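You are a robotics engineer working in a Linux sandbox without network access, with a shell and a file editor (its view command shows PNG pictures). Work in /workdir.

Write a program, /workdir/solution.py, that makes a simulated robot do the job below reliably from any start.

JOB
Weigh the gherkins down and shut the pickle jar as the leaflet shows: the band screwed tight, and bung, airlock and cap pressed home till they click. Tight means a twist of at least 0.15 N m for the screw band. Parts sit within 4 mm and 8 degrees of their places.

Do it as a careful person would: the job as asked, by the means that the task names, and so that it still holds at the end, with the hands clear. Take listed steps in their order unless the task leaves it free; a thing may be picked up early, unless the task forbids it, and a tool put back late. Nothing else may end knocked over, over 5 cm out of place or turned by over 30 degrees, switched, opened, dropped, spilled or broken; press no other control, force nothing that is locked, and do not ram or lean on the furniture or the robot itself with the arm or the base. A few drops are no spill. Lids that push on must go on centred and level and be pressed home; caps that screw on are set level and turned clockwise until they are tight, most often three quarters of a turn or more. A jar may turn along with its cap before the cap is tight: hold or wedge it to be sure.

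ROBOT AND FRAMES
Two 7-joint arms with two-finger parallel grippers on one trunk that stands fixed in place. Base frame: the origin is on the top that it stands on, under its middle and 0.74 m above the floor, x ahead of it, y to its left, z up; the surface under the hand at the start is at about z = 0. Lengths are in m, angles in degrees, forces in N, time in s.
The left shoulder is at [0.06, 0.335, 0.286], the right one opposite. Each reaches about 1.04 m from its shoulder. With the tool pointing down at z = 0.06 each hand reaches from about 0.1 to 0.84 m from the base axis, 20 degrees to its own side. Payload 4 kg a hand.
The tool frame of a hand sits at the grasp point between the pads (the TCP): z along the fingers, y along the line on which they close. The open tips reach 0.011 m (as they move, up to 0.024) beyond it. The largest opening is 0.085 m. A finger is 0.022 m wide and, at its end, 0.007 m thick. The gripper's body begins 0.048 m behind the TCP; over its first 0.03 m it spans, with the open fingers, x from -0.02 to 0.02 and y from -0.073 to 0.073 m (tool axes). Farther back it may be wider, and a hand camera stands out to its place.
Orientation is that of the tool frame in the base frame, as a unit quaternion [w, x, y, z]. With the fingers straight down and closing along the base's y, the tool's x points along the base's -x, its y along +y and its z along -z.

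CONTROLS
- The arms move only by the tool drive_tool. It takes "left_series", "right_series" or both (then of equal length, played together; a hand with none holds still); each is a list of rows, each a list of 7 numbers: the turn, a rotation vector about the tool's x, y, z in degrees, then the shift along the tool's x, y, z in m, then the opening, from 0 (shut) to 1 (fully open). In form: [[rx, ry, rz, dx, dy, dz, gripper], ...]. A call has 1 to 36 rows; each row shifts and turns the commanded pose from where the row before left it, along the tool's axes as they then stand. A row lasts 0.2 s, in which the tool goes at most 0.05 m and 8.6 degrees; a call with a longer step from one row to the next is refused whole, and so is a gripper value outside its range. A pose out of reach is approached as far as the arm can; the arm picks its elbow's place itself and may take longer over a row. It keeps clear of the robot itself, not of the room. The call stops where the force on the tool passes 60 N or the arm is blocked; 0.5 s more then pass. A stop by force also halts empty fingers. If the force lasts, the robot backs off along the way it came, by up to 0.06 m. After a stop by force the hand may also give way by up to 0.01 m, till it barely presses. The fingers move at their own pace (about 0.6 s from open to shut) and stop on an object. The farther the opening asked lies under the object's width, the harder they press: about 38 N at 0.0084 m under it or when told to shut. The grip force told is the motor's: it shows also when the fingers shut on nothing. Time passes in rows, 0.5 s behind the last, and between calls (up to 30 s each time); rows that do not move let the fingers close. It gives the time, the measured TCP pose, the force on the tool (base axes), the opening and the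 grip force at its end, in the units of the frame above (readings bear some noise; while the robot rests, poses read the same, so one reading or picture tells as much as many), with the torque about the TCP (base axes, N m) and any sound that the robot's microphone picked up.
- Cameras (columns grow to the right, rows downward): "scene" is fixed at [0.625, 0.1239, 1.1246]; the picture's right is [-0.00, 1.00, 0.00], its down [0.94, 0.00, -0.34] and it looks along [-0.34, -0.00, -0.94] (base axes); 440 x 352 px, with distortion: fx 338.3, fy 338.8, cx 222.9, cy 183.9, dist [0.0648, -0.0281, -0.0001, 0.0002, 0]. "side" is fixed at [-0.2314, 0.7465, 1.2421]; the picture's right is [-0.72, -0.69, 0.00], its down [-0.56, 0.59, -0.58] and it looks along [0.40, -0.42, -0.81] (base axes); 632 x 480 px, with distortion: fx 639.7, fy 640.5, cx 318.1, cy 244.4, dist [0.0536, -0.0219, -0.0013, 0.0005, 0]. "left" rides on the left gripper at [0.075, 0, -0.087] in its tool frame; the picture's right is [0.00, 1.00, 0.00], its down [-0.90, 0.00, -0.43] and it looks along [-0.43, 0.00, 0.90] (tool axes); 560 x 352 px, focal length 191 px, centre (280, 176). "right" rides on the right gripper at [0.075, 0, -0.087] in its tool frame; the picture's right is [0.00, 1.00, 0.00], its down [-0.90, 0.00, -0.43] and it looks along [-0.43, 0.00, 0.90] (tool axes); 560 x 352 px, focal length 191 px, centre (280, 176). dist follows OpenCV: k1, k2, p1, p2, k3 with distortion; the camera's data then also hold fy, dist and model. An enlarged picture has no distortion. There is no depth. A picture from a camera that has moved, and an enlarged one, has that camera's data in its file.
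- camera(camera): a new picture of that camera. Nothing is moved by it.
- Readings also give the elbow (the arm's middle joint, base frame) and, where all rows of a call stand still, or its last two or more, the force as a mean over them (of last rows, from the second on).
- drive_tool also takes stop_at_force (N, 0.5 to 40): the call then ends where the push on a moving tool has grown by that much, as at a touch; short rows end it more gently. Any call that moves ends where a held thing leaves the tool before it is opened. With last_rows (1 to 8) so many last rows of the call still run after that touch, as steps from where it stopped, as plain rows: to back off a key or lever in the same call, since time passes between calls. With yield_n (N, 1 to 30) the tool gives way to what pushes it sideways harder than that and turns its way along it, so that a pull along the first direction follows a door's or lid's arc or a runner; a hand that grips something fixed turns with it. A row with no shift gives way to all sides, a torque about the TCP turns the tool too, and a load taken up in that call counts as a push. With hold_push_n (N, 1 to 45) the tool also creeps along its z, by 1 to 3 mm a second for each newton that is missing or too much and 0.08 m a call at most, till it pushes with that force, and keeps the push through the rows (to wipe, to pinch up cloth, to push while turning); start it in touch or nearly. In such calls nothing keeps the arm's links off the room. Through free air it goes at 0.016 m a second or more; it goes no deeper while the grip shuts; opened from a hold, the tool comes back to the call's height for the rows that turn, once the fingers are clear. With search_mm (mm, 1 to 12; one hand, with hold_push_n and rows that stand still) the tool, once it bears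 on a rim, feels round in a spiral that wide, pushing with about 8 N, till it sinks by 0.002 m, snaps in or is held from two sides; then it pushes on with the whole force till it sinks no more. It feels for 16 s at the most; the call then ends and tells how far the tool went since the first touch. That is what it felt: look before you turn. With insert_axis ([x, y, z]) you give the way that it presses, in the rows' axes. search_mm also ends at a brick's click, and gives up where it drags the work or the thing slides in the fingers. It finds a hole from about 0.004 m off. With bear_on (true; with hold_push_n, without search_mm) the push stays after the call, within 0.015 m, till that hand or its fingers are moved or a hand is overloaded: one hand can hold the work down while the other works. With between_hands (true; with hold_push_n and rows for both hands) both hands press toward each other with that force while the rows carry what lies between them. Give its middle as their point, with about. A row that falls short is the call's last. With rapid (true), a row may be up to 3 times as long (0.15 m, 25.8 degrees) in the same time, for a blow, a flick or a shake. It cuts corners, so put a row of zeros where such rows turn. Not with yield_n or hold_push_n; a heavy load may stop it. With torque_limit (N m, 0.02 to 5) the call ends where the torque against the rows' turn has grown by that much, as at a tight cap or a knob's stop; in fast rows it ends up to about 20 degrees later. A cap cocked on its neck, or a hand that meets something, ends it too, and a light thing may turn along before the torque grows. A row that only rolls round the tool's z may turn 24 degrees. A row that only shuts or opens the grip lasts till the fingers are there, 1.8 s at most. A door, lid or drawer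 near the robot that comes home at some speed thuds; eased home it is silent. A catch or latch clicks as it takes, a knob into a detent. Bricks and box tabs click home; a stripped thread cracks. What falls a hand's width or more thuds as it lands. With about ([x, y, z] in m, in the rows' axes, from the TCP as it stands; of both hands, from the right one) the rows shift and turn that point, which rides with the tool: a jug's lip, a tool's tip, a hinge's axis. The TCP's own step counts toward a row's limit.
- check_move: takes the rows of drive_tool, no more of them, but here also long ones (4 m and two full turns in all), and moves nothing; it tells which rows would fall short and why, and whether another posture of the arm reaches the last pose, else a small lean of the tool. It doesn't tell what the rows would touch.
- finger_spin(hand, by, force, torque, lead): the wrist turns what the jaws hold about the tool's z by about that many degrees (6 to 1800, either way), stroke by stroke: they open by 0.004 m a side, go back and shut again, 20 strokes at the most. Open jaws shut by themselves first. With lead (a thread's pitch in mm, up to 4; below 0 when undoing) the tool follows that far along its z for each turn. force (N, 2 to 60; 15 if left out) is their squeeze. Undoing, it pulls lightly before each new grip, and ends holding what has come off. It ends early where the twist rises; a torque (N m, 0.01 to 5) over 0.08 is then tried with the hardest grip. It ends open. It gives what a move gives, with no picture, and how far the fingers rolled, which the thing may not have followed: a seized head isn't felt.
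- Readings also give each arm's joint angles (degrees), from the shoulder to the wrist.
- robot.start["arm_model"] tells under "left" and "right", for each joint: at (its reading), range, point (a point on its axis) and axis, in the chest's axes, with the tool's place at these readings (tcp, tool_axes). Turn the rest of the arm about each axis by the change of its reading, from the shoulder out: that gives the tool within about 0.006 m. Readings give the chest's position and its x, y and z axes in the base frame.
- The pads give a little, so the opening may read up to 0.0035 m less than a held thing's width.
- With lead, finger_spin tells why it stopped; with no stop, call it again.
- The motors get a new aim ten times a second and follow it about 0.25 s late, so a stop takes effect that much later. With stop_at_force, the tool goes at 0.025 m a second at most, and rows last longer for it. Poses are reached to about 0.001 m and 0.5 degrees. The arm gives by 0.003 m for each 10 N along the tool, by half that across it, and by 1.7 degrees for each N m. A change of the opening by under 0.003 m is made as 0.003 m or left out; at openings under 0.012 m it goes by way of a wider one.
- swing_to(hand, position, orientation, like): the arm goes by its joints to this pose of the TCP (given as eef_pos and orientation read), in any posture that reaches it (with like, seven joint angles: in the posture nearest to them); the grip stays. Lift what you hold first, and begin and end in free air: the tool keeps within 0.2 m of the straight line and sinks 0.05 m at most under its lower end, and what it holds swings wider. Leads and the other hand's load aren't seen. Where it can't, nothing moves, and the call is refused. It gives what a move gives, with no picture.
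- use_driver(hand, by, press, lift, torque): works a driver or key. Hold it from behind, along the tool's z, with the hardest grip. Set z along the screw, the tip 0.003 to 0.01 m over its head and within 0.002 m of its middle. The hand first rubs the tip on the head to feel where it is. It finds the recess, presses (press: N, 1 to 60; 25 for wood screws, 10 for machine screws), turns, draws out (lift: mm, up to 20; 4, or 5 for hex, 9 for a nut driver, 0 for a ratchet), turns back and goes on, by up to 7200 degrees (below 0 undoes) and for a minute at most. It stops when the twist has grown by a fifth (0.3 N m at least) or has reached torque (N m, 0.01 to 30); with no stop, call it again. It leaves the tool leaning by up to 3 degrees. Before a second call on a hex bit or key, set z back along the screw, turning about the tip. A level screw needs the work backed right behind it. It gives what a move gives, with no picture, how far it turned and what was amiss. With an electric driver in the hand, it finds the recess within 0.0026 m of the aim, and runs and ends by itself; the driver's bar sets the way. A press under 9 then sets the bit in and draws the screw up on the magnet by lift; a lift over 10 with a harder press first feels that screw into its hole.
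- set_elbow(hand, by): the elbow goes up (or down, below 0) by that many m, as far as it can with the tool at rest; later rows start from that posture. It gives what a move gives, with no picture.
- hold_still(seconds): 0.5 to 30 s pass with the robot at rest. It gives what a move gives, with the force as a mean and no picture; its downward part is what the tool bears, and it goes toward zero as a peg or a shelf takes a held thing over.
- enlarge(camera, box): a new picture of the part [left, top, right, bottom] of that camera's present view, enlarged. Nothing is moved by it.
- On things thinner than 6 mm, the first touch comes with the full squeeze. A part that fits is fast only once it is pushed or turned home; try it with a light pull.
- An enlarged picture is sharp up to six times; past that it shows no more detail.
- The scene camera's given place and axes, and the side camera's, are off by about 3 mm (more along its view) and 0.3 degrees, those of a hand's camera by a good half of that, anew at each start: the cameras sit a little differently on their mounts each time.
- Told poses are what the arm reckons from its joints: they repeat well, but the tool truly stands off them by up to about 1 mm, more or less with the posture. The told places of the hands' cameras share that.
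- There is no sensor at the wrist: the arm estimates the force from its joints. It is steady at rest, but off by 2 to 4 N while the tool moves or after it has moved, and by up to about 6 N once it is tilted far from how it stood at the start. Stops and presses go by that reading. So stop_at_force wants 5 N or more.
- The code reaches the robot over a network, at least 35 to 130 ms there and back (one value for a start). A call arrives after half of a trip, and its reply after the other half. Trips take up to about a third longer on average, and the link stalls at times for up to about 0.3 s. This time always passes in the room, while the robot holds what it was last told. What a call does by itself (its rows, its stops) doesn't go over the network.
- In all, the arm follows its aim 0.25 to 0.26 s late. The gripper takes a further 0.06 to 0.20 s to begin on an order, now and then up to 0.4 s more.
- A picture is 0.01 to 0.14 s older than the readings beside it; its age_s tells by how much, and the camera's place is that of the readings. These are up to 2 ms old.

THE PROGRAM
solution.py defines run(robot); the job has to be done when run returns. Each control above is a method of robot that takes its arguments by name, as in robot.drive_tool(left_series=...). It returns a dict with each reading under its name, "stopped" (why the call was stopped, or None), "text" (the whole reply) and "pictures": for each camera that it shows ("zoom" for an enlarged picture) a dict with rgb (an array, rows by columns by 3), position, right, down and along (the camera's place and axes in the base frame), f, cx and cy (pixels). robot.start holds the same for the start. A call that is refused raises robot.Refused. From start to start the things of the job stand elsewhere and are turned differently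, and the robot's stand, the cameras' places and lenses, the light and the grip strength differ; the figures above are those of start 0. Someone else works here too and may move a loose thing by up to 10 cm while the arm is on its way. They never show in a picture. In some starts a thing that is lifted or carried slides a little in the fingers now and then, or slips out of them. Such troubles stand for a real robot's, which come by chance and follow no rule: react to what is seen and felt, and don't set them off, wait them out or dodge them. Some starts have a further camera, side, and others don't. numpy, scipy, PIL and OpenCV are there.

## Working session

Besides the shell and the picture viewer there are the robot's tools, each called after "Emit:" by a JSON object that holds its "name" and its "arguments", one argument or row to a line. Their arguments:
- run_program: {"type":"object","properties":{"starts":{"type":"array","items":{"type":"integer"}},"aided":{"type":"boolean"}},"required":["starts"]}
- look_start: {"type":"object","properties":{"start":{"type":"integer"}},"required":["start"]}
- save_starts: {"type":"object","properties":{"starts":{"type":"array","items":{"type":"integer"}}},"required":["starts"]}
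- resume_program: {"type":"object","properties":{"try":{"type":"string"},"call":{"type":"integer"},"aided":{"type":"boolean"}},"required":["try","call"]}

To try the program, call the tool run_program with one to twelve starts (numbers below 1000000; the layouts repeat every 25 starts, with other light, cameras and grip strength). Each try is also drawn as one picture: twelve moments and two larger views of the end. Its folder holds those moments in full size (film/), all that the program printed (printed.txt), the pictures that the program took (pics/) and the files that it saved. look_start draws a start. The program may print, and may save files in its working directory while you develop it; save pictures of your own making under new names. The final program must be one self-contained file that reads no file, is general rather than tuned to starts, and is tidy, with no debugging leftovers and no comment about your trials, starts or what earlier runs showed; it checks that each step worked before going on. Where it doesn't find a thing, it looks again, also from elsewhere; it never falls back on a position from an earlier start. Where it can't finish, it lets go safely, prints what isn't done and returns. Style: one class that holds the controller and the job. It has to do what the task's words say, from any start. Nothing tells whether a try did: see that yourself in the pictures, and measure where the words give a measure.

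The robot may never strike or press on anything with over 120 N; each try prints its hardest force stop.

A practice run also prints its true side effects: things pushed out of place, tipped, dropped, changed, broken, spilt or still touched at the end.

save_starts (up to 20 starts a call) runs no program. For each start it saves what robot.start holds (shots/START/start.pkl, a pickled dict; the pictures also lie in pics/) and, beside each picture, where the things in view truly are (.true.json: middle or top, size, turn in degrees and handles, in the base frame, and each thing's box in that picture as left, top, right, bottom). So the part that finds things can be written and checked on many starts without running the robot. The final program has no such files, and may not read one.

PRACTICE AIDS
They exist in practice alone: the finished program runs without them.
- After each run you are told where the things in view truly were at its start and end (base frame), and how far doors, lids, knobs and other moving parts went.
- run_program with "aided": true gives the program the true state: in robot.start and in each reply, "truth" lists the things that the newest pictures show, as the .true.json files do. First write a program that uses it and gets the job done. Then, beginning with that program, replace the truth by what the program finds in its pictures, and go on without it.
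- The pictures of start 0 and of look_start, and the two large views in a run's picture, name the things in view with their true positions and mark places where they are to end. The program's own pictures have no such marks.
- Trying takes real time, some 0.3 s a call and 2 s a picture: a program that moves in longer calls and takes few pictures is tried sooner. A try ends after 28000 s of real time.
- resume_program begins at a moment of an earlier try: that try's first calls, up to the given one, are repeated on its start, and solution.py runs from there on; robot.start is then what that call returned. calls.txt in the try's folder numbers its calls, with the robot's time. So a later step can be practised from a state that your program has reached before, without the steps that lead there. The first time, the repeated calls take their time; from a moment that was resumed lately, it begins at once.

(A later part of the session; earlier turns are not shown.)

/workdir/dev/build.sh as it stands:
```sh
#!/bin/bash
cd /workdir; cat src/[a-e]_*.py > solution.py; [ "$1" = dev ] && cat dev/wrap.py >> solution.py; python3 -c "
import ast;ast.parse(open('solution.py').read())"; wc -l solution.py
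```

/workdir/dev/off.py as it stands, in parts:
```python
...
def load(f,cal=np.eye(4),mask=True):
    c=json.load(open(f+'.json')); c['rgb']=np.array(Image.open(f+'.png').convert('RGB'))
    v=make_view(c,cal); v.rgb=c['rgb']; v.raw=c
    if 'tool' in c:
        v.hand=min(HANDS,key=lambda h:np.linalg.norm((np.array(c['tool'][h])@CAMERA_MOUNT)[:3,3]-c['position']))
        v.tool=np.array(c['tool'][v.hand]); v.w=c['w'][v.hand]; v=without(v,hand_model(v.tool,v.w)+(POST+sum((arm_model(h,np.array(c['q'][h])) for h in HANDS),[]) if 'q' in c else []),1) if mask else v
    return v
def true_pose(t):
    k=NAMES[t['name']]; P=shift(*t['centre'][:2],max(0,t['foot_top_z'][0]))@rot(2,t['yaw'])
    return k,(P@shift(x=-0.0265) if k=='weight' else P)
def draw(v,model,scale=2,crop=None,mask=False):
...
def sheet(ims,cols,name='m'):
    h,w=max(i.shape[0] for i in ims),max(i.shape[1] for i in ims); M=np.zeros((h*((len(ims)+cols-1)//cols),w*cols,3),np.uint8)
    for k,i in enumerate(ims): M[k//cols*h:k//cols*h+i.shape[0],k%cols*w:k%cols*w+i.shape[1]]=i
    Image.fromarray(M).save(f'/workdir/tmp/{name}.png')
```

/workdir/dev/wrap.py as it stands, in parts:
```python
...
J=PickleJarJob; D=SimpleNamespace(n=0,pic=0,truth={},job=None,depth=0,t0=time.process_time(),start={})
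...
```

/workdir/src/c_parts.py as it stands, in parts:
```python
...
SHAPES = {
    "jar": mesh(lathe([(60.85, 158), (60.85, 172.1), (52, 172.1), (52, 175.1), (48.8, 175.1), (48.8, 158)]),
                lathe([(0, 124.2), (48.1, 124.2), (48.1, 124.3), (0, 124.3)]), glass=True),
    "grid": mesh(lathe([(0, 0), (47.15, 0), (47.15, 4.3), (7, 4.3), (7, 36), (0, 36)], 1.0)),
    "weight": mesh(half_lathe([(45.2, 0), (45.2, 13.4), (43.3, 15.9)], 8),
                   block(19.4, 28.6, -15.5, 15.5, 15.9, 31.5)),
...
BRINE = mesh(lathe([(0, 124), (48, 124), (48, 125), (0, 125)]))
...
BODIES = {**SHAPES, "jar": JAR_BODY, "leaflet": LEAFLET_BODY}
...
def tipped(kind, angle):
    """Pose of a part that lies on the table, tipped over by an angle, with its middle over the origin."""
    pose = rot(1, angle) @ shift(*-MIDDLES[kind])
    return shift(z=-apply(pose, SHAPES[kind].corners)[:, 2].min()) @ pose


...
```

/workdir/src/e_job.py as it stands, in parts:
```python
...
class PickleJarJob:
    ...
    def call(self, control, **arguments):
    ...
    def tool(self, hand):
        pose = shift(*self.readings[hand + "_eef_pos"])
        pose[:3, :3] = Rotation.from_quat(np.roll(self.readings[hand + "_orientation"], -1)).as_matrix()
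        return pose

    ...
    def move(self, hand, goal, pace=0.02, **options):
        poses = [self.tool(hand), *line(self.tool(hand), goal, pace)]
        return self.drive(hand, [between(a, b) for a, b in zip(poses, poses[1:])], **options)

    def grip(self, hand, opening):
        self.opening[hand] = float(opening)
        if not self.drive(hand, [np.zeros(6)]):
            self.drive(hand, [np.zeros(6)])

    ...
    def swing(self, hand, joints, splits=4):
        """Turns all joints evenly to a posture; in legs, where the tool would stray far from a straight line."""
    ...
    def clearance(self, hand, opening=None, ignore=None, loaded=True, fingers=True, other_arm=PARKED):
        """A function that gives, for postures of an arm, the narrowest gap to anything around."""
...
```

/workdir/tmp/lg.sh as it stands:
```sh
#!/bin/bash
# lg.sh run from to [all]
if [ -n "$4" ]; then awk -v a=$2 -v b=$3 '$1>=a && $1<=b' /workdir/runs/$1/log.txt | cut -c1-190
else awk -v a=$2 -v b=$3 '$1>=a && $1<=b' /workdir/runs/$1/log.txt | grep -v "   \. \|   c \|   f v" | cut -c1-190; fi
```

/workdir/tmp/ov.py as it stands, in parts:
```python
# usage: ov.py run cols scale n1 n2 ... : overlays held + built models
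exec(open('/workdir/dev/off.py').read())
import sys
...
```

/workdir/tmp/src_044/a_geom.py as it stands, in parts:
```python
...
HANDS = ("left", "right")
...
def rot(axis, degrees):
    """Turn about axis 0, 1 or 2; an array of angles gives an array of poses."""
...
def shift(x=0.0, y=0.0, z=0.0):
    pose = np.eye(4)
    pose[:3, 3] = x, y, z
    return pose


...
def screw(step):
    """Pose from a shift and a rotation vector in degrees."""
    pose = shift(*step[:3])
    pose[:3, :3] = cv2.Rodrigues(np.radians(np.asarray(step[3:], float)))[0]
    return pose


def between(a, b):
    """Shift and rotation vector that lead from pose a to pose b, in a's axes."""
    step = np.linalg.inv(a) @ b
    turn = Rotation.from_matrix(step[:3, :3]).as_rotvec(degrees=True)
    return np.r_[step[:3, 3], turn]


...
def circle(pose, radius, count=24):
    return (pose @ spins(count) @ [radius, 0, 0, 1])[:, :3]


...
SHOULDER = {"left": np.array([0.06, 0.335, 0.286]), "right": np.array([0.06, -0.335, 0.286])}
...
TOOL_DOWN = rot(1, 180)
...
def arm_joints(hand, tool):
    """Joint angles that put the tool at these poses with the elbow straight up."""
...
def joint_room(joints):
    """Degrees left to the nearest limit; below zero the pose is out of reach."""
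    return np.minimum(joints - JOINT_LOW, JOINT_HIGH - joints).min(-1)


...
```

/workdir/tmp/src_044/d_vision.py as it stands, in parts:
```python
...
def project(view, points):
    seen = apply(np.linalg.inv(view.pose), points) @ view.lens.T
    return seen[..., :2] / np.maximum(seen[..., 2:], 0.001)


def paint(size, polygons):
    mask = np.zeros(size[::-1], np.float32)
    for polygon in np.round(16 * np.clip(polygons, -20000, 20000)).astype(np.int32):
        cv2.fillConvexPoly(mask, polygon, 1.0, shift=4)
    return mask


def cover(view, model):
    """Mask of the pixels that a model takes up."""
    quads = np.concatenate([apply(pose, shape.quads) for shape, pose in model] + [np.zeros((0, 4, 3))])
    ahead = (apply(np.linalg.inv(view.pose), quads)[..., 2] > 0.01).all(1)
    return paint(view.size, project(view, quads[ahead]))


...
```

```bash
cd /workdir; cat tmp/ov.py; python - <<'E'
exec(open('/workdir/dev/off.py').read())
ims=[]
for s in (50,57):
    for n in (5,10,11,14,15,25):
        im=np.array(Image.open(f'runs/049_start{s}/v{n}.png').convert('RGB')); im=cv2.resize(im,(520,int(520*im.shape[0]/im.shape[1]))); cv2.putText(im,f'{s} v{n}',(4,16),0,0.6,(255,255,0),2); ims.append(im)
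sheet(ims,3)
E
```

```text
# usage: ov.py run cols scale n1 n2 ... : overlays held + built models
exec(open('/workdir/dev/off.py').read())
import sys
run=sys.argv[1]; cols=int(sys.argv[2]); sc=float(sys.argv[3]); ims=[]
for n in sys.argv[4:]:
    raw=n.endswith('r'); n=n.rstrip('r')
    c=json.load(open(f'/workdir/runs/{run}/v{n}.json'))
    v=load(f'/workdir/runs/{run}/v{n}',np.array(c['cal']))
    m=[]
    if c['held']: m=[(SHAPES[kind_of(c['held'][0])],v.tool@np.array(c['held'][1]))]
    else: m=[(SHAPES[kind_of(k)],np.array(p)) for k,p in c['built'].items() if k in('lid','band','bung','cup','cap') or 'lid' not in c['built']]
    im=cv2.resize(v.rgb,None,fx=sc,fy=sc,interpolation=cv2.INTER_CUBIC) if raw else draw(v,m,sc)
    cv2.putText(im,n,(4,16),0,0.6,(255,255,0),2); ims.append(im)
sheet(ims,cols)
```

View /workdir/tmp/m.png

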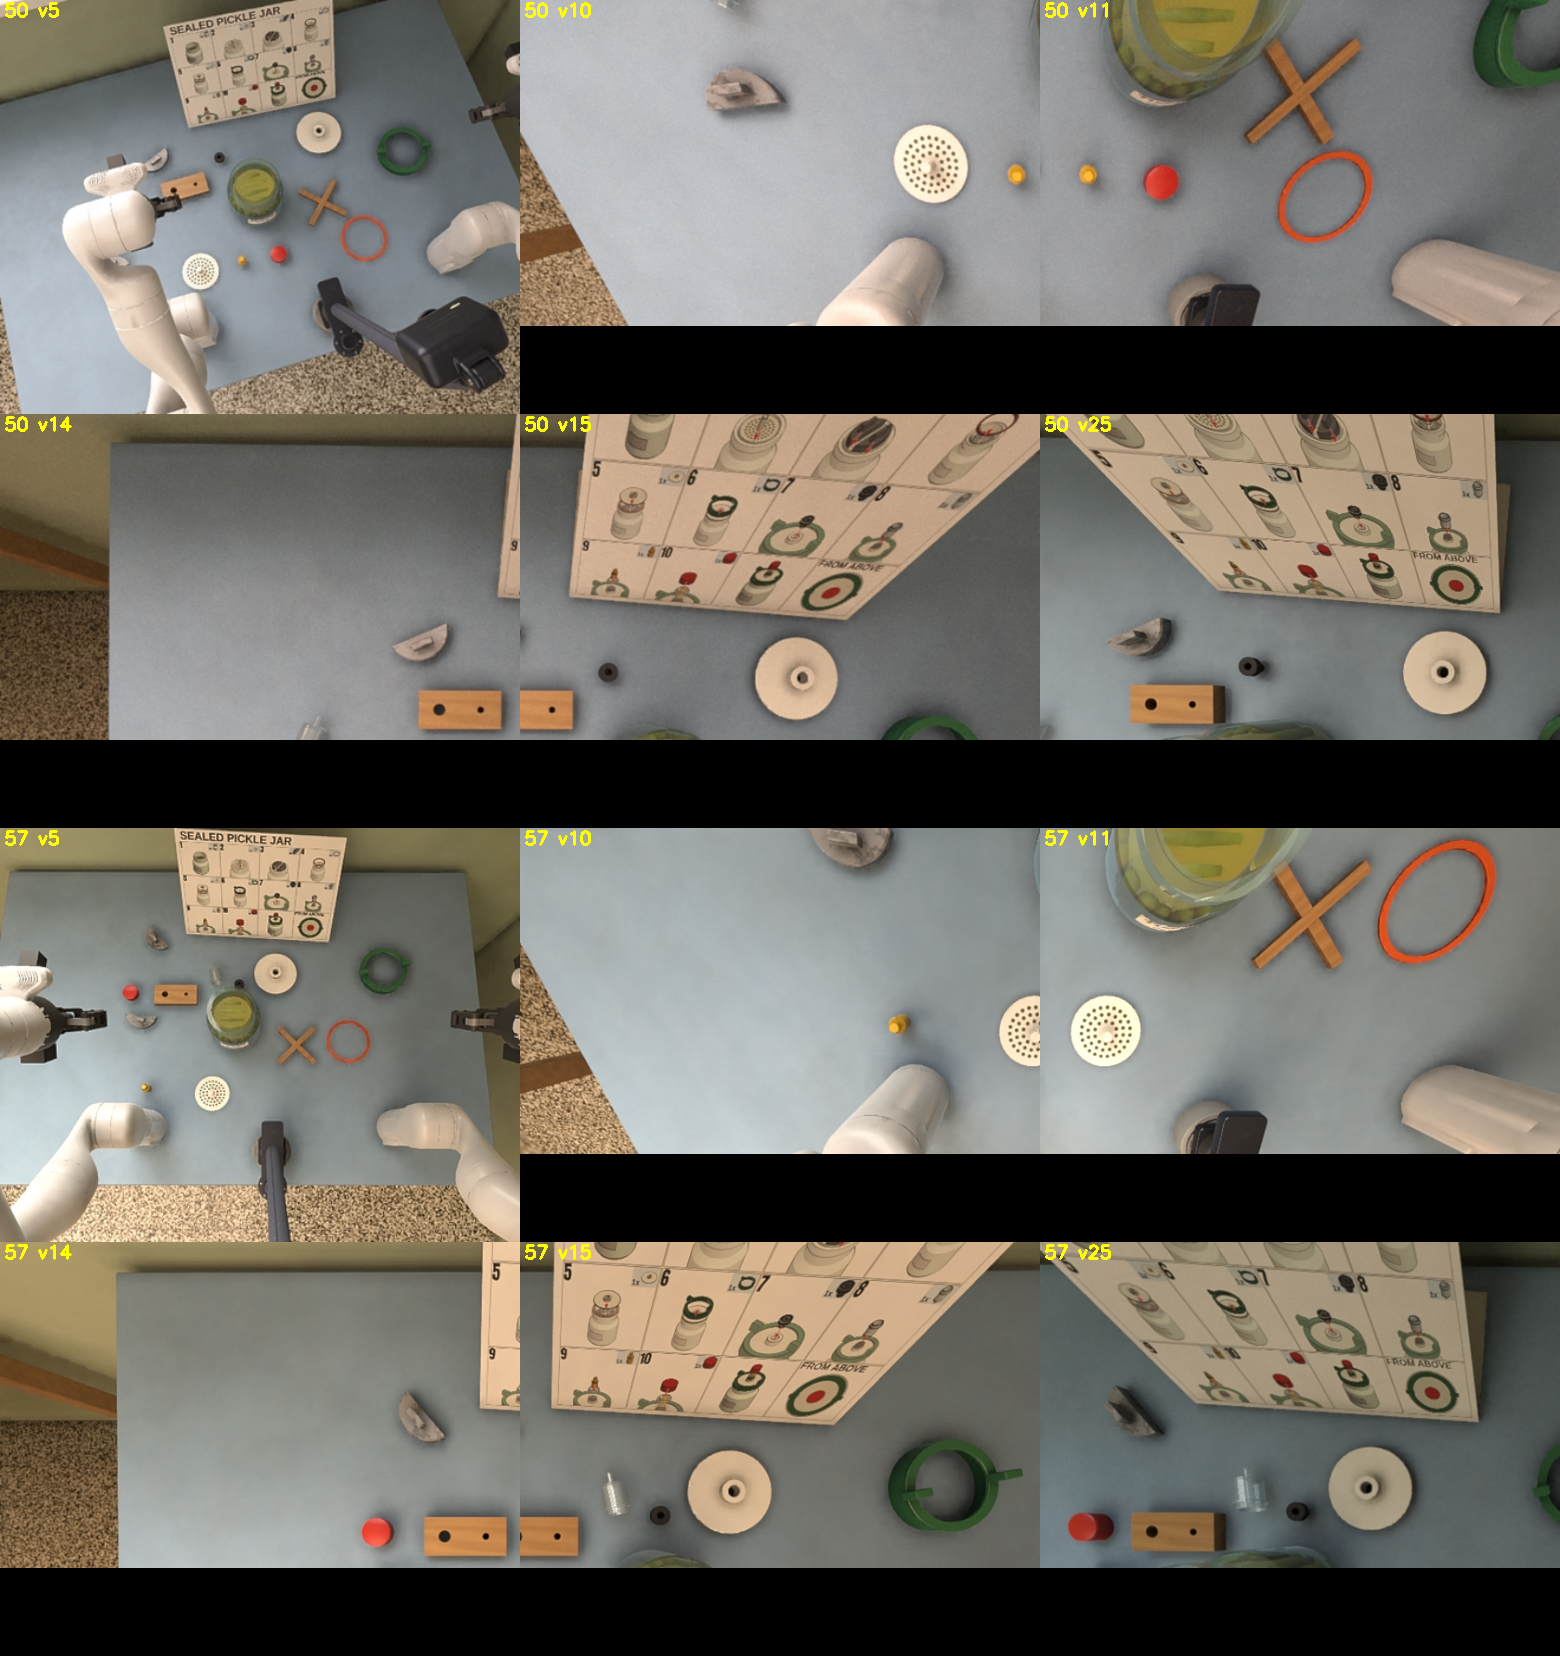

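```bash
cd /workdir; ls runs | cut -c1-3 | uniq -c | tr '\n' ' '; ls shots | tr '\n' ' '; ls shots/1 shots/1/pics; cat > tmp/col.py <<'E'
exec(open('/workdir/dev/off.py').read())
import pickle,re
out=[]
for r in sorted(glob.glob('/workdir/runs/04[2349]_start*')):
    ns=sorted(int(re.findall(r'v(\d+)',f)[-1]) for f in glob.glob(r+'/v*.json'))
    ns=[n for n in ns if n<=27]
    T={}
    cs={n:json.load(open(f'{r}/v{n}.json')) for n in ns}
    for c in cs.values():
        for t in c['truth'] or []: T[(t['name'],round(t['centre'][0],1) if 'weight' in t['name'] else 0,round(t['centre'][1],1) if 'weight' in t['name'] else 0)]=t
    things=[]
    for t in T.values():
        k,P=true_pose(t)
        if k=='leaflet': P=shift(*t['centre'][:2])@rot(2,t['yaw'])
        if k=='cup': P=shift(*t['centre'][:2])@rot(2,t['yaw'])@tipped('cup',84.2)
        things.append((k,P))
    for n,c in cs.items():
        if c['f']>700 and c['camera']!='scene' and n in(8,19): pass
        v=load(f'{r}/v{n}',np.array(c['cal']))
        if c['camera']!='scene' and not c['truth']: continue
        row={'run':r[14:],'n':n,'cam':c['camera'],'f':c['f'],'med':np.median(v.colour.reshape(-1,3),0)}
        allm=cv2.dilate(cover(v,[(BODIES[k],P) for k,P in things]),np.ones((9,9)))
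        jar=[P for k,P in things if k=='jar']
        if not jar: continue
        disc=paint(v.size,[project(v,circle(jar[0],0.28))])
        m=(disc*(1-allm)*v.clear)>0.5
        if m.sum()>2000: row['table']=np.median(v.colour[m],0)
        for k,P in things:
            sh=BRINE if k=='jar' else SHAPES[k]
            m=cv2.erode(cover(v,[(sh,P)]),np.ones((3,3)))*v.clear
            if k!='jar': m=m*(1-cover(v,[(BODIES[kk],PP) for kk,PP in things if kk in('jar','leaflet') and kk!=k]))
            if m.sum()>60: row[k]=np.median(v.colour[m>0.5],0)
        out.append(row)
pickle.dump(out,open('/workdir/tmp/col.pkl','wb'))
E
time python tmp/col.py; python - <<'E'
import pickle,numpy as np
np.set_printoptions(precision=2,suppress=True,linewidth=170)
R=pickle.load(open('/workdir/tmp/col.pkl','rb')); print(len(R))
t=np.array([r['table'] for r in R if 'table' in r]); print('table',t.mean(0),t.std(0),t.min(0),t.max(0))
for k in 'jar grid weight seal lid band bung cup float cap cross rack leaflet'.split():
    a=np.array([r[k] for r in R if k in r and 'table' in r]); b=np.array([r['table'] for r in R if k in r and 'table' in r])
    d=a-b
    print(f'{k:8s}',len(a),'abs',np.median(a,0),a.std(0),np.percentile(a,[1,99],axis=0)[:,:2].T.ravel(),' rel',np.median(d,0),d.std(0),np.percentile(d,[1,99],axis=0)[:,:2].T.ravel())
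for r in R:
    if r['run'] in('049_start50','049_start57','049_start19'): print(r['run'],r['n'],r['cam'],'med',r['med'],'table',r.get('table'),'leaflet',r.get('leaflet'),'jar',r.get('jar'))
E
```

```text
      1 002       1 003       1 004       1 005       1 006       1 007       1 008       1 009       1 010       1 011       1 012       1 013       1 014       1 015       1 016       1 017       1 018       2 019       8 020       2 021       1 022       1 023       1 024       1 025       1 026       1 027       1 028       1 029       2 030       6 031       1 032       1 033       1 034       1 035       8 036       1 037       1 038       1 039       1 040       1 041      10 042      12 043      12 044       1 045       1 046       1 047       1 048      12 049 0 1 10 11 12 13 14 15 16 17 18 19 2 3 4 5 6 7 8 9 shots/1:
pics
start.pkl

shots/1/pics:
000_left.json
000_left.png
000_left.true.json
000_right.json
000_right.png
000_right.true.json
000_scene.json
000_scene.png
000_scene.true.json
000_side.json
000_side.png
000_side.true.json
506
table [-0.09  0.05  0.03] [0.03 0.03 0.14] [-0.17 -0.04 -0.31] [-0.    0.13  0.71]
jar      138 abs [ 0.01 -0.58 -0.06] [0.04 0.14 0.13] [-0.07  0.11 -0.79 -0.19]  rel [ 0.1  -0.63 -0.08] [0.03 0.13 0.13] [ 0.05  0.15 -0.82 -0.24]
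grid     155 abs [ 0.01 -0.06  0.34] [0.03 0.04 0.14] [-0.03  0.09 -0.16 -0.  ]  rel [ 0.11 -0.13  0.35] [0.03 0.04 0.12] [ 0.05  0.16 -0.19 -0.04]
weight   202 abs [ 0.04 -0.04 -0.19] [0.03 0.04 0.25] [-0.03  0.12 -0.12  0.04]  rel [ 0.13 -0.09 -0.17] [0.02 0.02 0.2 ] [ 0.09  0.16 -0.12 -0.04]
seal     162 abs [ 0.75 -0.51  0.12] [0.19 0.2  0.22] [ 0.14  0.85 -0.7  -0.01]  rel [ 0.85 -0.57  0.13] [0.19 0.2  0.22] [ 0.22  0.92 -0.73 -0.06]
lid      178 abs [ 0.07 -0.14  0.32] [0.03 0.03 0.15] [ 0.01  0.14 -0.2  -0.07]  rel [ 0.16 -0.18  0.39] [0.01 0.02 0.13] [ 0.1   0.18 -0.22 -0.14]
band     153 abs [-0.47 -0.41 -0.61] [0.07 0.07 0.21] [-0.59 -0.27 -0.52 -0.22]  rel [-0.37 -0.45 -0.59] [0.06 0.06 0.18] [-0.49 -0.2  -0.53 -0.27]
bung     106 abs [ 0.04 -0.02 -0.87] [0.04 0.05 0.18] [-0.07  0.13 -0.13  0.09]  rel [ 0.14 -0.08 -0.88] [0.02 0.03 0.18] [ 0.05  0.17 -0.1   0.02]
cup      137 abs [-0.07  0.01  0.05] [0.03 0.03 0.19] [-0.13  0.01 -0.07  0.09]  rel [ 0.03 -0.04  0.05] [0.01 0.02 0.17] [-0.    0.06 -0.08  0.  ]
float    95 abs [ 0.22 -0.87 -0.04] [0.05 0.14 0.2 ] [ 0.04  0.31 -1.08 -0.49]  rel [ 0.32 -0.93  0.02] [0.05 0.14 0.19] [ 0.13  0.37 -1.12 -0.56]
cap      139 abs [ 0.92 -0.11  0.26] [0.13 0.05 0.17] [ 0.6   1.19 -0.23 -0.  ]  rel [ 1.01 -0.17  0.27] [0.14 0.04 0.15] [ 0.68  1.29 -0.26 -0.08]
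cross    136 abs [ 0.31 -0.43  0.01] [0.04 0.07 0.16] [ 0.2   0.4  -0.52 -0.23]  rel [ 0.41 -0.49 -0.01] [0.03 0.07 0.14] [ 0.31  0.44 -0.55 -0.29]
rack     218 abs [ 0.28 -0.41  0.19] [0.04 0.08 0.16] [ 0.15  0.36 -0.51 -0.17]  rel [ 0.38 -0.46  0.21] [0.04 0.07 0.14] [ 0.25  0.42 -0.55 -0.25]
leaflet  134 abs [ 0.07 -0.14  0.27] [0.03 0.03 0.21] [ 0.01  0.14 -0.19 -0.04]  rel [ 0.17 -0.18  0.27] [0.01 0.02 0.21] [ 0.11  0.19 -0.23 -0.13]
049_start19 5 scene med [ 0.03 -0.04  0.  ] table [-0.05  0.03  0.11] leaflet [ 0.12 -0.16  0.32] jar [ 0.06 -0.33  0.28]
049_start19 8 left med [ 0.08 -0.09 -0.  ] table [-0.05  0.03  0.01] leaflet None jar None
049_start19 10 left med [-0.06  0.04 -0.  ] table [-0.06  0.03 -0.13] leaflet None jar None
049_start19 11 left med [-0.06  0.02 -0.  ] table [-0.06  0.03  0.09] leaflet None jar [ 0.09 -0.77  0.08]
049_start19 14 left med [-0.05 -0.01 -0.  ] table [-0.05  0.03  0.12] leaflet [ 0.11 -0.15  0.39] jar None
049_start19 15 left med [ 0.09 -0.15  0.  ] table [-0.06  0.03 -0.17] leaflet [ 0.12 -0.16  0.19] jar None
049_start19 19 right med [ 0.12 -0.15  0.  ] table None leaflet None jar None
049_start19 21 right med [-0.03  0.    0.  ] table [-0.03  0.01  0.  ] leaflet None jar [ 0.04 -0.51  0.13]
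049_start19 22 right med [-0.03 -0.02  0.  ] table None leaflet None jar None
049_start19 25 right med [ 0.09 -0.16  0.  ] table [-0.03  0.01 -0.18] leaflet [ 0.14 -0.18  0.21] jar None
049_start19 26 right med [ 0.06 -0.32 -0.  ] table None leaflet None jar None
049_start50 5 scene med [-0.04  0.01 -0.  ] table [-0.05  0.04  0.05] leaflet None jar [ 0.06 -0.67  0.04]
049_start50 8 left med [ 0.16 -0.18 -0.  ] table None leaflet None jar None
049_start50 10 left med [-0.01  0.01  0.  ] table [-0.01  0.01 -0.12] leaflet None jar None
049_start50 11 left med [-0.01  0.01 -0.  ] table [-0.01  0.01  0.07] leaflet None jar [ 0.1  -0.79  0.08]
049_start50 14 left med [ 0.   -0.02 -0.  ] table [-0.    0.01  0.09] leaflet None jar None
049_start50 15 left med [ 0.08 -0.15 -0.  ] table [-0.01  0.01 -0.05] leaflet None jar None
049_start50 19 right med [ 0.12 -0.19 -0.  ] table None leaflet None jar None
049_start50 21 right med [-0.03 -0.   -0.  ] table [-0.04  0.   -0.  ] leaflet None jar [ 0.02 -0.45  0.06]
049_start50 22 right med [-0.04 -0.01  0.  ] table [-0.04  0.    0.18] leaflet None jar None
049_start50 25 right med [-0.02 -0.09  0.  ] table [-0.04 -0.   -0.09] leaflet None jar None
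049_start50 26 right med [ 0.05 -0.31 -0.  ] table None leaflet None jar None
049_start57 5 scene med [-0.   -0.07 -0.  ] table [-0.04 -0.02 -0.02] leaflet None jar [ 0.08 -0.69  0.02]
049_start57 8 left med [ 0.12 -0.19 -0.  ] table None leaflet None jar None
049_start57 10 left med [-0.04  0.   -0.  ] table [-0.04 -0.   -0.16] leaflet None jar None
049_start57 11 left med [-0.02 -0.03  0.  ] table [-0.03 -0.02  0.06] leaflet None jar [ 0.04 -0.8   0.03]
049_start57 14 left med [-0.01 -0.07  0.  ] table [-0.02 -0.03  0.01] leaflet None jar None
049_start57 15 left med [ 0.  -0.1 -0. ] table [-0.01 -0.04 -0.01] leaflet None jar None
049_start57 19 right med [ 0.06 -0.16 -0.  ] table None leaflet None jar None
049_start57 21 right med [-0.1   0.02  0.  ] table [-0.1   0.03  0.06] leaflet None jar [-0.05 -0.52 -0.11]
049_start57 22 right med [-0.08 -0.02 -0.  ] table None leaflet None jar None
049_start57 25 right med [-0.07 -0.04 -0.  ] table [-0.09  0.01 -0.06] leaflet None jar None
049_start57 26 right med [-0.   -0.31 -0.  ] table None leaflet None jar None
real	0m31.310s
user	0m30.469s
sys	0m0.602s
```

```bash
cd /workdir; cp -r src tmp/src_049; tmp/lg.sh 049_start59 402 445 a | cut -c1-190; python - <<'E'
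exec(open('/workdir/dev/off.py').read())
import re
ns=sorted(int(re.findall(r'v(\d+)',f)[-1]) for f in glob.glob('/workdir/runs/049_start59/v*.json')); print([n for n in ns if 400<n<440])
ims=[]
for n in [n for n in ns if 400<n<436][:6]:
    c=json.load(open(f'runs/049_start59/v{n}.json')); v=load(f'runs/049_start59/v{n}',np.array(c['cal']))
    im=draw(v,[(SHAPES['cup'],np.array(c['loose']['cup']))] if 'cup' in c['loose'] else [(SHAPES['cap'],np.eye(4))],1); cv2.putText(im,str(n),(4,16),0,0.6,(255,255,0),2); ims.append(im)
sheet(ims,3)
E
```

```text
 402       . drive l (500.7,40.9,247.7 y-15 t179.7) F [-1.  -0.2 -1.5] w0.0/26  Mz-0.17
 402   = press left bung -> True 
 402  = fit_part bung -> None 
 402  { fit_part cup
 402   { pick cup
 402    = plan cup -> None 
 403       . drive l (500.7,40.9,247.7 y-15 t179.7) F [-0.9 -0.3 -1.5] w85.3/0  Mz-0.17
 404       . swing l (340.4,47.6,307.8 y-15 t179.6) F [-1.3  1.1  0.1] w85.3/0  [-44  13  -1  92   0  75 -31]
 405       . swing l (158.1,249.6,80.8 y-90 t134.1) F [-4.2  0.9  1. ] w85.3/0  [-71  40  -1 131  17  54   2]
 407        f v407 [4.0, 4.0, 0.5, 0.3, 0.3, 7.0] su 0.81 [ 2.7 -1.9 -0.7 -0.1  0.  -8. ]
 407    = measure left cup -> True (156.4,277.7,14.5 y82 t84.3)T(160,309,18 f-5 y-93 t84)
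 407    = plan cup -> None 
 408       . drive l (158.2,249.4,80.7 y-90 t134.1) F [-4.2  0.9  1. ] w48.4/0  Mz-0.23
 409       . swing l (152.3,248.1,80.7 y-98 t134.1) F [-2.8  1.6  0.8] w48.4/0  [-77  40  -1 133  18  53   2]
 410        . drive l (156.3,280.4,48.4 y-98 t134.4) F [-3.4  2.4  1.8] w48.4/0  Mz-0.12
 411         . drive l (159.2,297.0,30.5 y-98 t134.0) F [-3.8  0.7  2.5] w48.4/0  Mz-0.29
 411     = feel left -> 0.005022 
 412        . drive l (151.8,248.5,81.0 y-98 t134.6) F [-1.8  0.6  0.5] w48.4/0  Mz-0.15
 412    = close_on left -> False 
 412    = plan cup -> None 
 413       . drive r (227.3,-335.1,517.3 y-10 t160.0) F [ 0.3  0.6 -1.6] w85.3/0  Mz-0.05
 414       . swing l (227.1,334.8,517.1 y-1 t160.0) F [-2.3  1.4 -0.6] w48.4/0  [  0 -30   1  90   0 100   2]
 415       . swing r (408.0,-30.4,413.3 y-47 t164.9) F [ 0.  -0.2 -1.7] w85.3/0  [32 13  0 74 13 84 80]
 416       . swing r (195.7,298.1,104.1 y-98 t156.5) F [-1.3  0.7 -1.5] w85.3/0  [ 67  56  -1  58  26  69 153]
 418        f v418 [4.0, 4.0, 0.5, 0.3, 0.3, 7.0] su 0.77 [-3.4  1.5  0.2  0.  -0.  -0. ]
 418    = measure right cup -> True (153.1,279.2,14.7 y82 t84.2)T(160,309,18 f-5 y-93 t84)
 418    { search cup .
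 419        . swing r (402.1,-28.9,412.2 y-89 t164.5) F [-1.8  1.  -2. ] w85.3/0  [ 35  13  -4  75  14  85 120]
 420        . swing r (227.3,-335.3,517.1 y-90 t160.0) F [ 0.9  1.  -0.1] w85.3/0  [  0 -30  -2  90   0 100  89]
 421        . drive l (227.4,334.8,516.9 y-1 t160.1) F [-2.4  1.3 -0.3] w85.3/0  Mz-0.48
 422        . swing l (209.1,246.3,255.3 y-30 t160.1) F [-2.   0.6  1.4] w85.3/0  [-25   1  -4 120   0  79   1]
 425        c cup [(0.44, [160.0, 281.0]), (0.09, [158.0, 313.0])]
 425    = search cup -> None (160.0,281.4,15.1 y90 t84.2)
 425    = plan cup -> None 
 426       . drive l (209.5,246.4,255.5 y-30 t160.1) F [-2.   0.5  1. ] w85.3/0  Mz0.22
 427       . swing l (159.8,251.5,80.6 y-90 t134.3) F [-1.9 -0.1  0.8] w85.3/0  [-70  40  -1 132  17  54   2]
 429        f v429 [4.0, 4.0, 0.5, 0.3, 0.3, 7.0] su 0.78 [ 0.9 -3.7 -0.3 -0.   0.  -8. ]
 429    = measure left cup -> True (156.6,278.0,14.9 y82 t84.2)T(160,309,18 f-5 y-93 t84)
 429    = plan cup -> None 
 430       . drive l (159.9,251.5,80.8 y-90 t134.4) F [-1.9 -0.1  0.9] w48.4/0  Mz-0.12
 431       . swing l (152.3,248.5,80.8 y-98 t134.0) F [-3.   2.   1.1] w48.4/0  [-77  40  -1 133  19  53   2]
 432        . drive l (156.3,279.5,48.9 y-98 t134.4) F [-2.4  1.7  0. ] w48.4/0  Mz-0.33
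 433         . drive l (159.2,296.8,32.0 y-98 t134.5) F [-3.8  1.  -0.3] w48.4/0  Mz-0.31
 433     = feel left -> 0.006065 
 434        . drive l (152.4,248.0,80.2 y-98 t134.2) F [-3.6  1.7  0.9] w48.4/0  Mz-0.35
 434    = close_on left -> False 
 434    = plan cup -> None 
 435       . drive l (152.5,248.0,80.0 y-98 t134.0) F [-3.5  1.6  1. ] w85.3/0  Mz-0.34
 436       . swing l (165.8,252.2,84.7 y-105 t137.9) F [-2.4  1.4  0.5] w85.3/0  [-65  37  -2 133  17  53  18]
 438        f v438 [4.0, 4.0, 0.5, 0.3, 0.3, 7.0] su 0.83 [-0.  -0.3 -0.4 -0.1  0.   0.2]
 438    = measure left cup -> True (156.7,277.7,14.5 y82 t84.3)T(160,309,18 f-5 y-93 t84)
 438    = plan cup -> None 
 439       . drive r (227.6,-335.1,516.7 y-90 t160.0) F [ 1.   0.9 -0.1] w85.3/0  Mz-0.07
 440       . swing l (227.6,335.1,517.2 y-19 t159.9) F [-2.1  0.7  0. ] w85.3/0  [ -1 -30   1  90   0 100  19]
 441       . swing r (407.7,-29.7,412.6 y-88 t165.0) F [-1.4 -0.1 -1.7] w85.3/0  [ 32  13   0  74  12  85 121]
 442       . swing r (196.2,297.8,103.7 y-97 t156.5) F [-1.5  0.2 -0.8] w85.3/0  [ 67  56   0  58  26  68 153]
 444        f v444 [4.0, 4.0, 0.5, 0.3, 0.3, 7.0] su 0.75 [-3.7  1.3  0.3  0.1 -0.  -0.2]
 444    = measure right cup -> True (152.9,278.9,14.8 y82 t84.3)T(160,309,18 f-5 y-93 t84)
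 444    { search cup .
 445        . swing r (403.2,-28.9,411.9 y-88 t164.7) F [-1.9  1.  -1.3] w85.3/0  [ 33  13  -1  75  13  84 120]
[407, 418, 424, 425, 429, 438]
```

View /workdir/tmp/m.png

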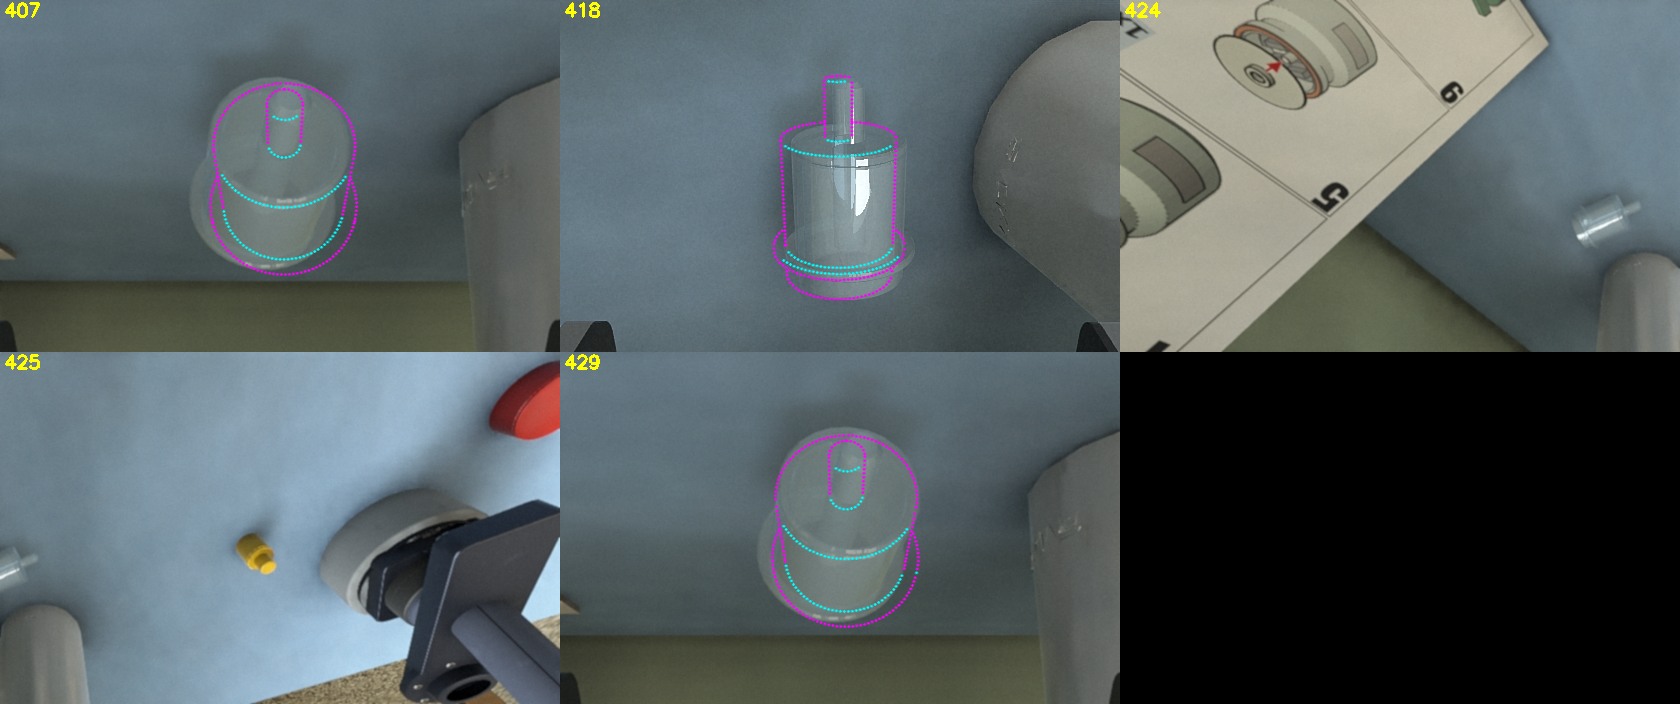

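```bash
cd /workdir; cat dev/exp.sh; sed -n 405,416p runs/049_start59/calls.txt | cut -c1-250; ls runs/049_start59/state*; ls tmp/*.py dev
```

```text
#!/bin/bash
# exp.sh statefile [experiment.py] : dev build that restores a saved job state; without experiment it goes on with the job
cd /workdir; dev/build.sh dev >/dev/null
python3 - "$1" >> solution.py <<'P'
import sys,base64,re
print("STATE=%r"%base64.b64encode(open(sys.argv[1],'rb').read()))
print('''
import base64
def restore(robot):
    j=J(robot); vars(j).update(pickle.loads(base64.b64decode(STATE))); D.job=j
    for k in [k for k in j.readings if 0]: pass
    return j
def truth(j,*ks,cam='scene'):
    r=j.robot.camera(camera=cam); D.n+=1
    for t in r['truth']:
        if NAMES[t['name']] in ks: print('  T',NAMES[t['name']],t['centre'],t['yaw'],t['tilt'],t['foot_top_z'])
def run(robot):
    job=restore(robot)
    def work():
        for name in STEPS:
            if name in job.done: continue
            if name not in job.built: job.fit_part(name)
            if name=='band': job.tighten()
            job.done.append(name)
    job.work=work
    try: job.run()
    except Exception: traceback.print_exc(file=_log); print(traceback.format_exc()[-500:])
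    L('END',job.done,'t',job.readings['t'],'cpu',time.process_time()-D.t0)
''')
P
[ -n "$2" ] && cat "$2" >> solution.py; python3 -c "import ast;ast.parse(open('solution.py').read())"
405 611.5 s swing_to
406 612.5 s hold_still
407 612.5 s enlarge
408 613.8 s drive_tool
409 614.8 s swing_to
410 617.2 s drive_tool
411 620.7 s drive_tool
412 622.1 s drive_tool
413 622.9 s drive_tool
414 627.0 s swing_to
415 631.4 s swing_to
416 635.8 s swing_to
runs/049_start59/state107.pkl
runs/049_start59/state141.pkl
runs/049_start59/state175.pkl
runs/049_start59/state210.pkl
runs/049_start59/state245.pkl
runs/049_start59/state351.pkl
runs/049_start59/state402.pkl
runs/049_start59/state44.pkl
runs/049_start59/state76.pkl
tmp/a1.py
tmp/a2.py
tmp/a3.py
tmp/bh.py
tmp/bh2.py
tmp/bh3.py
tmp/ck.py
tmp/col.py
tmp/cu.py
tmp/cupv.py
tmp/drop.py
tmp/drop1.py
tmp/e1.py
tmp/kn.py
tmp/lf.py
tmp/lf2.py
tmp/mont.py
tmp/mr.py
tmp/ms.py
tmp/ov.py
tmp/pl.py
tmp/pl2.py
tmp/pl3.py
tmp/rt.py
tmp/sc.py
tmp/sl.py
tmp/sub.py
tmp/sv.py
tmp/sv2.py
tmp/sw.py
tmp/t1.py
tmp/t2.py
tmp/t3.py
tmp/t4.py
tmp/t5.py
tmp/tq.py
tmp/tumble.py
tmp/wh.py
tmp/wh2.py
tmp/wt.py
tmp/wt2.py
tmp/x.py

dev:
b_old.py
b_parts_old.py
ba.py
ba2.py
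base.py
build.sh
exp.sh
meas.py
off.py
p1.py
p2.py
p3.py
p4.py
p5.py
proto.py
quiet.py
sv.py
t0.py
wrap.py
```

```bash
cd /workdir; cat > tmp/ex1.py <<'E'
def run(robot):
    j=J(robot); D.job=j
    P0=np.array(json.load(open('/workdir/runs/049_start59/v407.json'))['tool']['left']) if 0 else None
    def chk(h,start,d,n,w):
        st=between(start,shift(*d)@start)
        rows=[[*np.roll(between(j.tool(h),start),3).tolist(),w/0.085]]+[[*np.roll(st,3).tolist(),w/0.085]]*n
        try: return robot.check_move(**{h+'_series':rows})['text']
        except Exception as e: return 'ERR '+str(e)
    S=shift(0.1523,0.2481,0.0807)@rot(2,82)@rot(1,-45.9)@TOOL_DOWN
    print(P(S),arm_joints('left',S))
    j.grip('left',0.048)
    j.swing('left',arm_joints('left',shift(z=0.2)@S)); j.swing('left',arm_joints('left',S))
    print(chk('left',S,S[:3,2]*0.004,22,0.048)[:900])
    j.move('left',S@shift(z=0.045))
    r=j.call('drive_tool',left_series=[[0,0,0,0,0,0.002,0.048/0.085]]*15,stop_at_force=6); print(r['text'][:1500])
    j.move('left',S)
    j.move('left',shift(z=0.1)@S)
    for ang in (0,-45,-90):
      for yaw in (0,90):
        for w in (0.02,0.048,0.085):
            T=shift(0.06,0.335,0.1)@rot(2,ang)@shift(x=0.2)@rot(2,yaw)@TOOL_DOWN
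            if w==0.02: j.swing('left',arm_joints('left',T))
            j.grip('left',w)
            print(ang,yaw,w,chk('left',T,rot(2,ang)[:3,0]*-0.005,30,w)[:260].replace('\n',' '))
E
dev/exp.sh runs/049_start59/state44.pkl tmp/ex1.py
```

```text
(no output)
```

Emit:
{"name": "resume_program", "arguments": {
  "try": "049_start59",
  "call": 4,
  "aided": true
}}

```text
start 59: the program crashed; ended at 39 s after 9 calls; force stops 0; side effects: none; picture: runs/050_start59/film.png
truly, at the start (base frame, m): pressing grid middle [0.296, -0.185, 0.018], turned -120.0 degrees; marble weight middle [0.144, 0.087, 0.016], turned -8.0 degrees; marble weight middle [0.289, 0.206, 0.016], turned 110.0 degrees; rubber seal middle [0.729, -0.158, 0.002], turned 126.0 degrees; jar lid middle [0.661, 0.166, 0.013], turned 2.0 degrees; airlock float middle [0.063, 0.107, 0.022], turned 85.0 degrees; screw band middle [0.841, 0.243, 0.023], turned -72.0 degrees; rubber bung middle [0.426, 0.195, 0.011], turned -65.0 degrees; airlock cup middle [0.16, 0.309, 0.018], turned -93.0 degrees; airlock cap middle [0.081, -0.08, 0.012], turned -116.0 degrees; leaflet middle [0.494, 0.381, 0.133], turned 3.0 degrees; pickle jar middle [0.5, 0.04, 0.088], turned 0.0 degrees; airlock holder middle [0.33, 0.13, 0.01], turned 0.0 degrees; seal holder middle [0.67, -0.015, 0.006], turned 45.0 degrees
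truly, at the end (base frame, m): pressing grid middle [0.296, -0.185, 0.018], turned -120.0 degrees; marble weight middle [0.144, 0.087, 0.016], turned -8.0 degrees; marble weight middle [0.289, 0.206, 0.016], turned 110.0 degrees; rubber seal middle [0.729, -0.158, 0.002], turned 126.0 degrees; jar lid middle [0.661, 0.166, 0.013], turned 2.0 degrees; airlock float middle [0.063, 0.107, 0.022], turned 85.0 degrees; screw band middle [0.841, 0.243, 0.023], turned -72.0 degrees; rubber bung middle [0.426, 0.195, 0.011], turned -65.0 degrees; airlock cup middle [0.16, 0.309, 0.018], turned -93.0 degrees; airlock cap middle [0.081, -0.08, 0.012], turned -116.0 degrees; airlock holder middle [0.33, 0.13, 0.01], turned 0.0 degrees; pickle jar middle [0.5, 0.04, 0.088], turned 0.0 degrees; leaflet middle [0.494, 0.381, 0.133], turned 3.0 degrees; seal holder middle [0.67, -0.015, 0.006], turned 45.0 degrees
(152.3,248.1,80.7 y-98 t134.1) [-78.7  40.2   0.  132.2  17.3  53.1   3.1]
left hand would fall short: row 20, 21, 22, 23 (row 20: the arm would meet the robot's body; short by 0.004 m and 0.0 degrees; no clear posture reaches the last pose from here; it does with the tool turned by [1.0, 10.0, 11.0] degrees about the base axes)
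t: 28.9
left_eef_pos: [0.159, 0.2972, 0.0319]
left_orientation: [0.293, -0.605, 0.694, 0.259]
left_wrist_force: [-3.6, 0.2, 0.8]
left_wrist_torque: [0.13, -0.24, -0.32]
left_opening: 0.0484
left_gripper_force: 0.0
left_joint angles: [76.6, 50.0, 3.1, 141.0, 26.0, 35.0, -3.4]
left_elbow: [0.1399, 0.0171, 0.556]
right_eef_pos: [0.2276, -0.335, 0.5166]
right_orientation: [0.001, 0.985, -0.001, 0.175]
right_wrist_force: [0.1, 0.0, -2.5]
right_wrist_torque: [0.0, 0.0, 0.05]
right_opening: 0.0853
right_gripper_force: 0.0
right_joint angles: [-0.5, -30.1, 0.9, 90.1, 0.2, 99.9, 1.3]
right_elbow: [-0.1509, -0.333, 0.6499]
left joints allow a turn about the tool's z of: [0.0, -130.0]
chest position: [0.0001, -0.0001, 0.2859]
chest axes: [[1.0, 0.0, 0.0], [0.0, 1.0, 0.0], [0.0, 0.0, 1.0]]
Traceback (most recent call last):
  File "solution.py", line 1783, in run
    if w==0.02: j.swing('left',arm_joints('left',T))
                ~~~~~~~^^^^^^^^^^^^^^^^^^^^^^^^^^^^^
  File "solution.py", line 882, in swing
    raise RuntimeError(f"the {hand} arm was stopped on its way")
RuntimeError: the left arm was stopped on its way
```

```bash
cd /workdir; tail -4 runs/050_start59/log.txt | cut -c1-260; cat > tmp/ex1.py <<'E'
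import re
def run(robot):
    j=J(robot); D.job=j
    rng=np.random.default_rng(0); out=[]
    def rows(a,b,n,w):
        ps=[a@screw(between(a,b)*(i+1)/n) for i in range(n)]; ps=[a]+ps
        return [[*np.roll(between(p,q),3).tolist(),w/0.085] for p,q in zip(ps,ps[1:])]
    for h in HANDS:
      k=0
      while k<260:
        c=[SHOULDER['left'],SHOULDER['right'],np.zeros(3)][rng.integers(3)]
        ang=rng.uniform(-130,130); w=rng.choice([0.024,0.048,0.056])
        R=rot(2,ang+rng.uniform(-100,100))@rot(1,-rng.uniform(0,1)**1.5*50)@rot(2,rng.uniform(0,360))@TOOL_DOWN
        A=shift(c[0],c[1],0.03)@rot(2,ang)@shift(x=0.2)@rot(2,-ang)@R
        B=shift(c[0],c[1],0.03)@rot(2,ang)@shift(x=0.05)@rot(2,-ang)@R
        line_=np.array([A@screw(between(A,B)*i/30) for i in range(31)])
        q=arm_joints(h,line_); j.opening[h]=w
        g=j.clearance(h)(q)
        first=np.argmax(g<0)
        if g[0]<0.02 or first<4 or joint_room(q[:first+2]).min()<2 or abs(q[0,6])>150: continue
        k+=1
        up=shift(z=0.25)@A
        rr=rows(j.tool(h),up,2,w)+rows(up,A,1,w)+rows(A,B,30,w)
        try: t=robot.check_move(**{h+'_series':rr})['text']
        except Exception as e: t='ERR '+str(e)
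        out.append(dict(h=h,c=c.tolist(),w=float(w),A=A.tolist(),B=B.tolist(),g=g.tolist(),t=t[:400]))
    json.dump(out,open('probe.json','w'))
E
dev/exp.sh runs/049_start59/state44.pkl tmp/ex1.py
```

```text
   6     . drive l (152.2,248.4,80.8 y-98 t134.2) F [-2.9  0.1  1.3] w48.4/0  Mz-0.19
   7     . drive l (151.8,248.1,181.2 y-98 t134.1) F [-2.7  0.8 -0.1] w48.4/0  Mz-0.38
   8    >> swing_to ['the left upper arm leant on something, up to 56 N', 'hardest press of base, trunk or arm so far: 55 N', 'stops so far: 1', 'stopped (left hand): the arm was blocked (upper arm on something outside); the commanded pose is now the measured 
   8     . swing l (359.6,185.5,80.4 y124 t158.9) F [-0.9  1.8 -0.4] w48.4/0 STOP [ 24  33 -51 142 -78 -13 -62]
```

Emit:
{"name": "resume_program", "arguments": {
  "try": "049_start59",
  "call": 4,
  "aided": true
}}

```text
start 59: the program ran to its end; ended at 120 s after 520 calls; force stops 0; side effects: none; picture: runs/051_start59/film.png
truly, at the start (base frame, m): pressing grid middle [0.296, -0.185, 0.018], turned -120.0 degrees; marble weight middle [0.144, 0.087, 0.016], turned -8.0 degrees; marble weight middle [0.289, 0.206, 0.016], turned 110.0 degrees; rubber seal middle [0.729, -0.158, 0.002], turned 126.0 degrees; jar lid middle [0.661, 0.166, 0.013], turned 2.0 degrees; airlock float middle [0.063, 0.107, 0.022], turned 85.0 degrees; screw band middle [0.841, 0.243, 0.023], turned -72.0 degrees; rubber bung middle [0.426, 0.195, 0.011], turned -65.0 degrees; airlock cup middle [0.16, 0.309, 0.018], turned -93.0 degrees; airlock cap middle [0.081, -0.08, 0.012], turned -116.0 degrees; leaflet middle [0.494, 0.381, 0.133], turned 3.0 degrees; pickle jar middle [0.5, 0.04, 0.088], turned 0.0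 degrees; airlock holder middle [0.33, 0.13, 0.01], turned 0.0 degrees; seal holder middle [0.67, -0.015, 0.006], turned 45.0 degrees
truly, at the end (base frame, m): pressing grid middle [0.296, -0.185, 0.018], turned -120.0 degrees; marble weight middle [0.144, 0.087, 0.016], turned -8.0 degrees; marble weight middle [0.289, 0.206, 0.016], turned 110.0 degrees; rubber seal middle [0.729, -0.158, 0.002], turned 126.0 degrees; jar lid middle [0.661, 0.166, 0.013], turned 2.0 degrees; airlock float middle [0.063, 0.107, 0.022], turned 85.0 degrees; screw band middle [0.841, 0.243, 0.023], turned -72.0 degrees; rubber bung middle [0.426, 0.195, 0.011], turned -65.0 degrees; airlock cup middle [0.16, 0.309, 0.018], turned -93.0 degrees; airlock cap middle [0.081, -0.08, 0.012], turned -116.0 degrees
```

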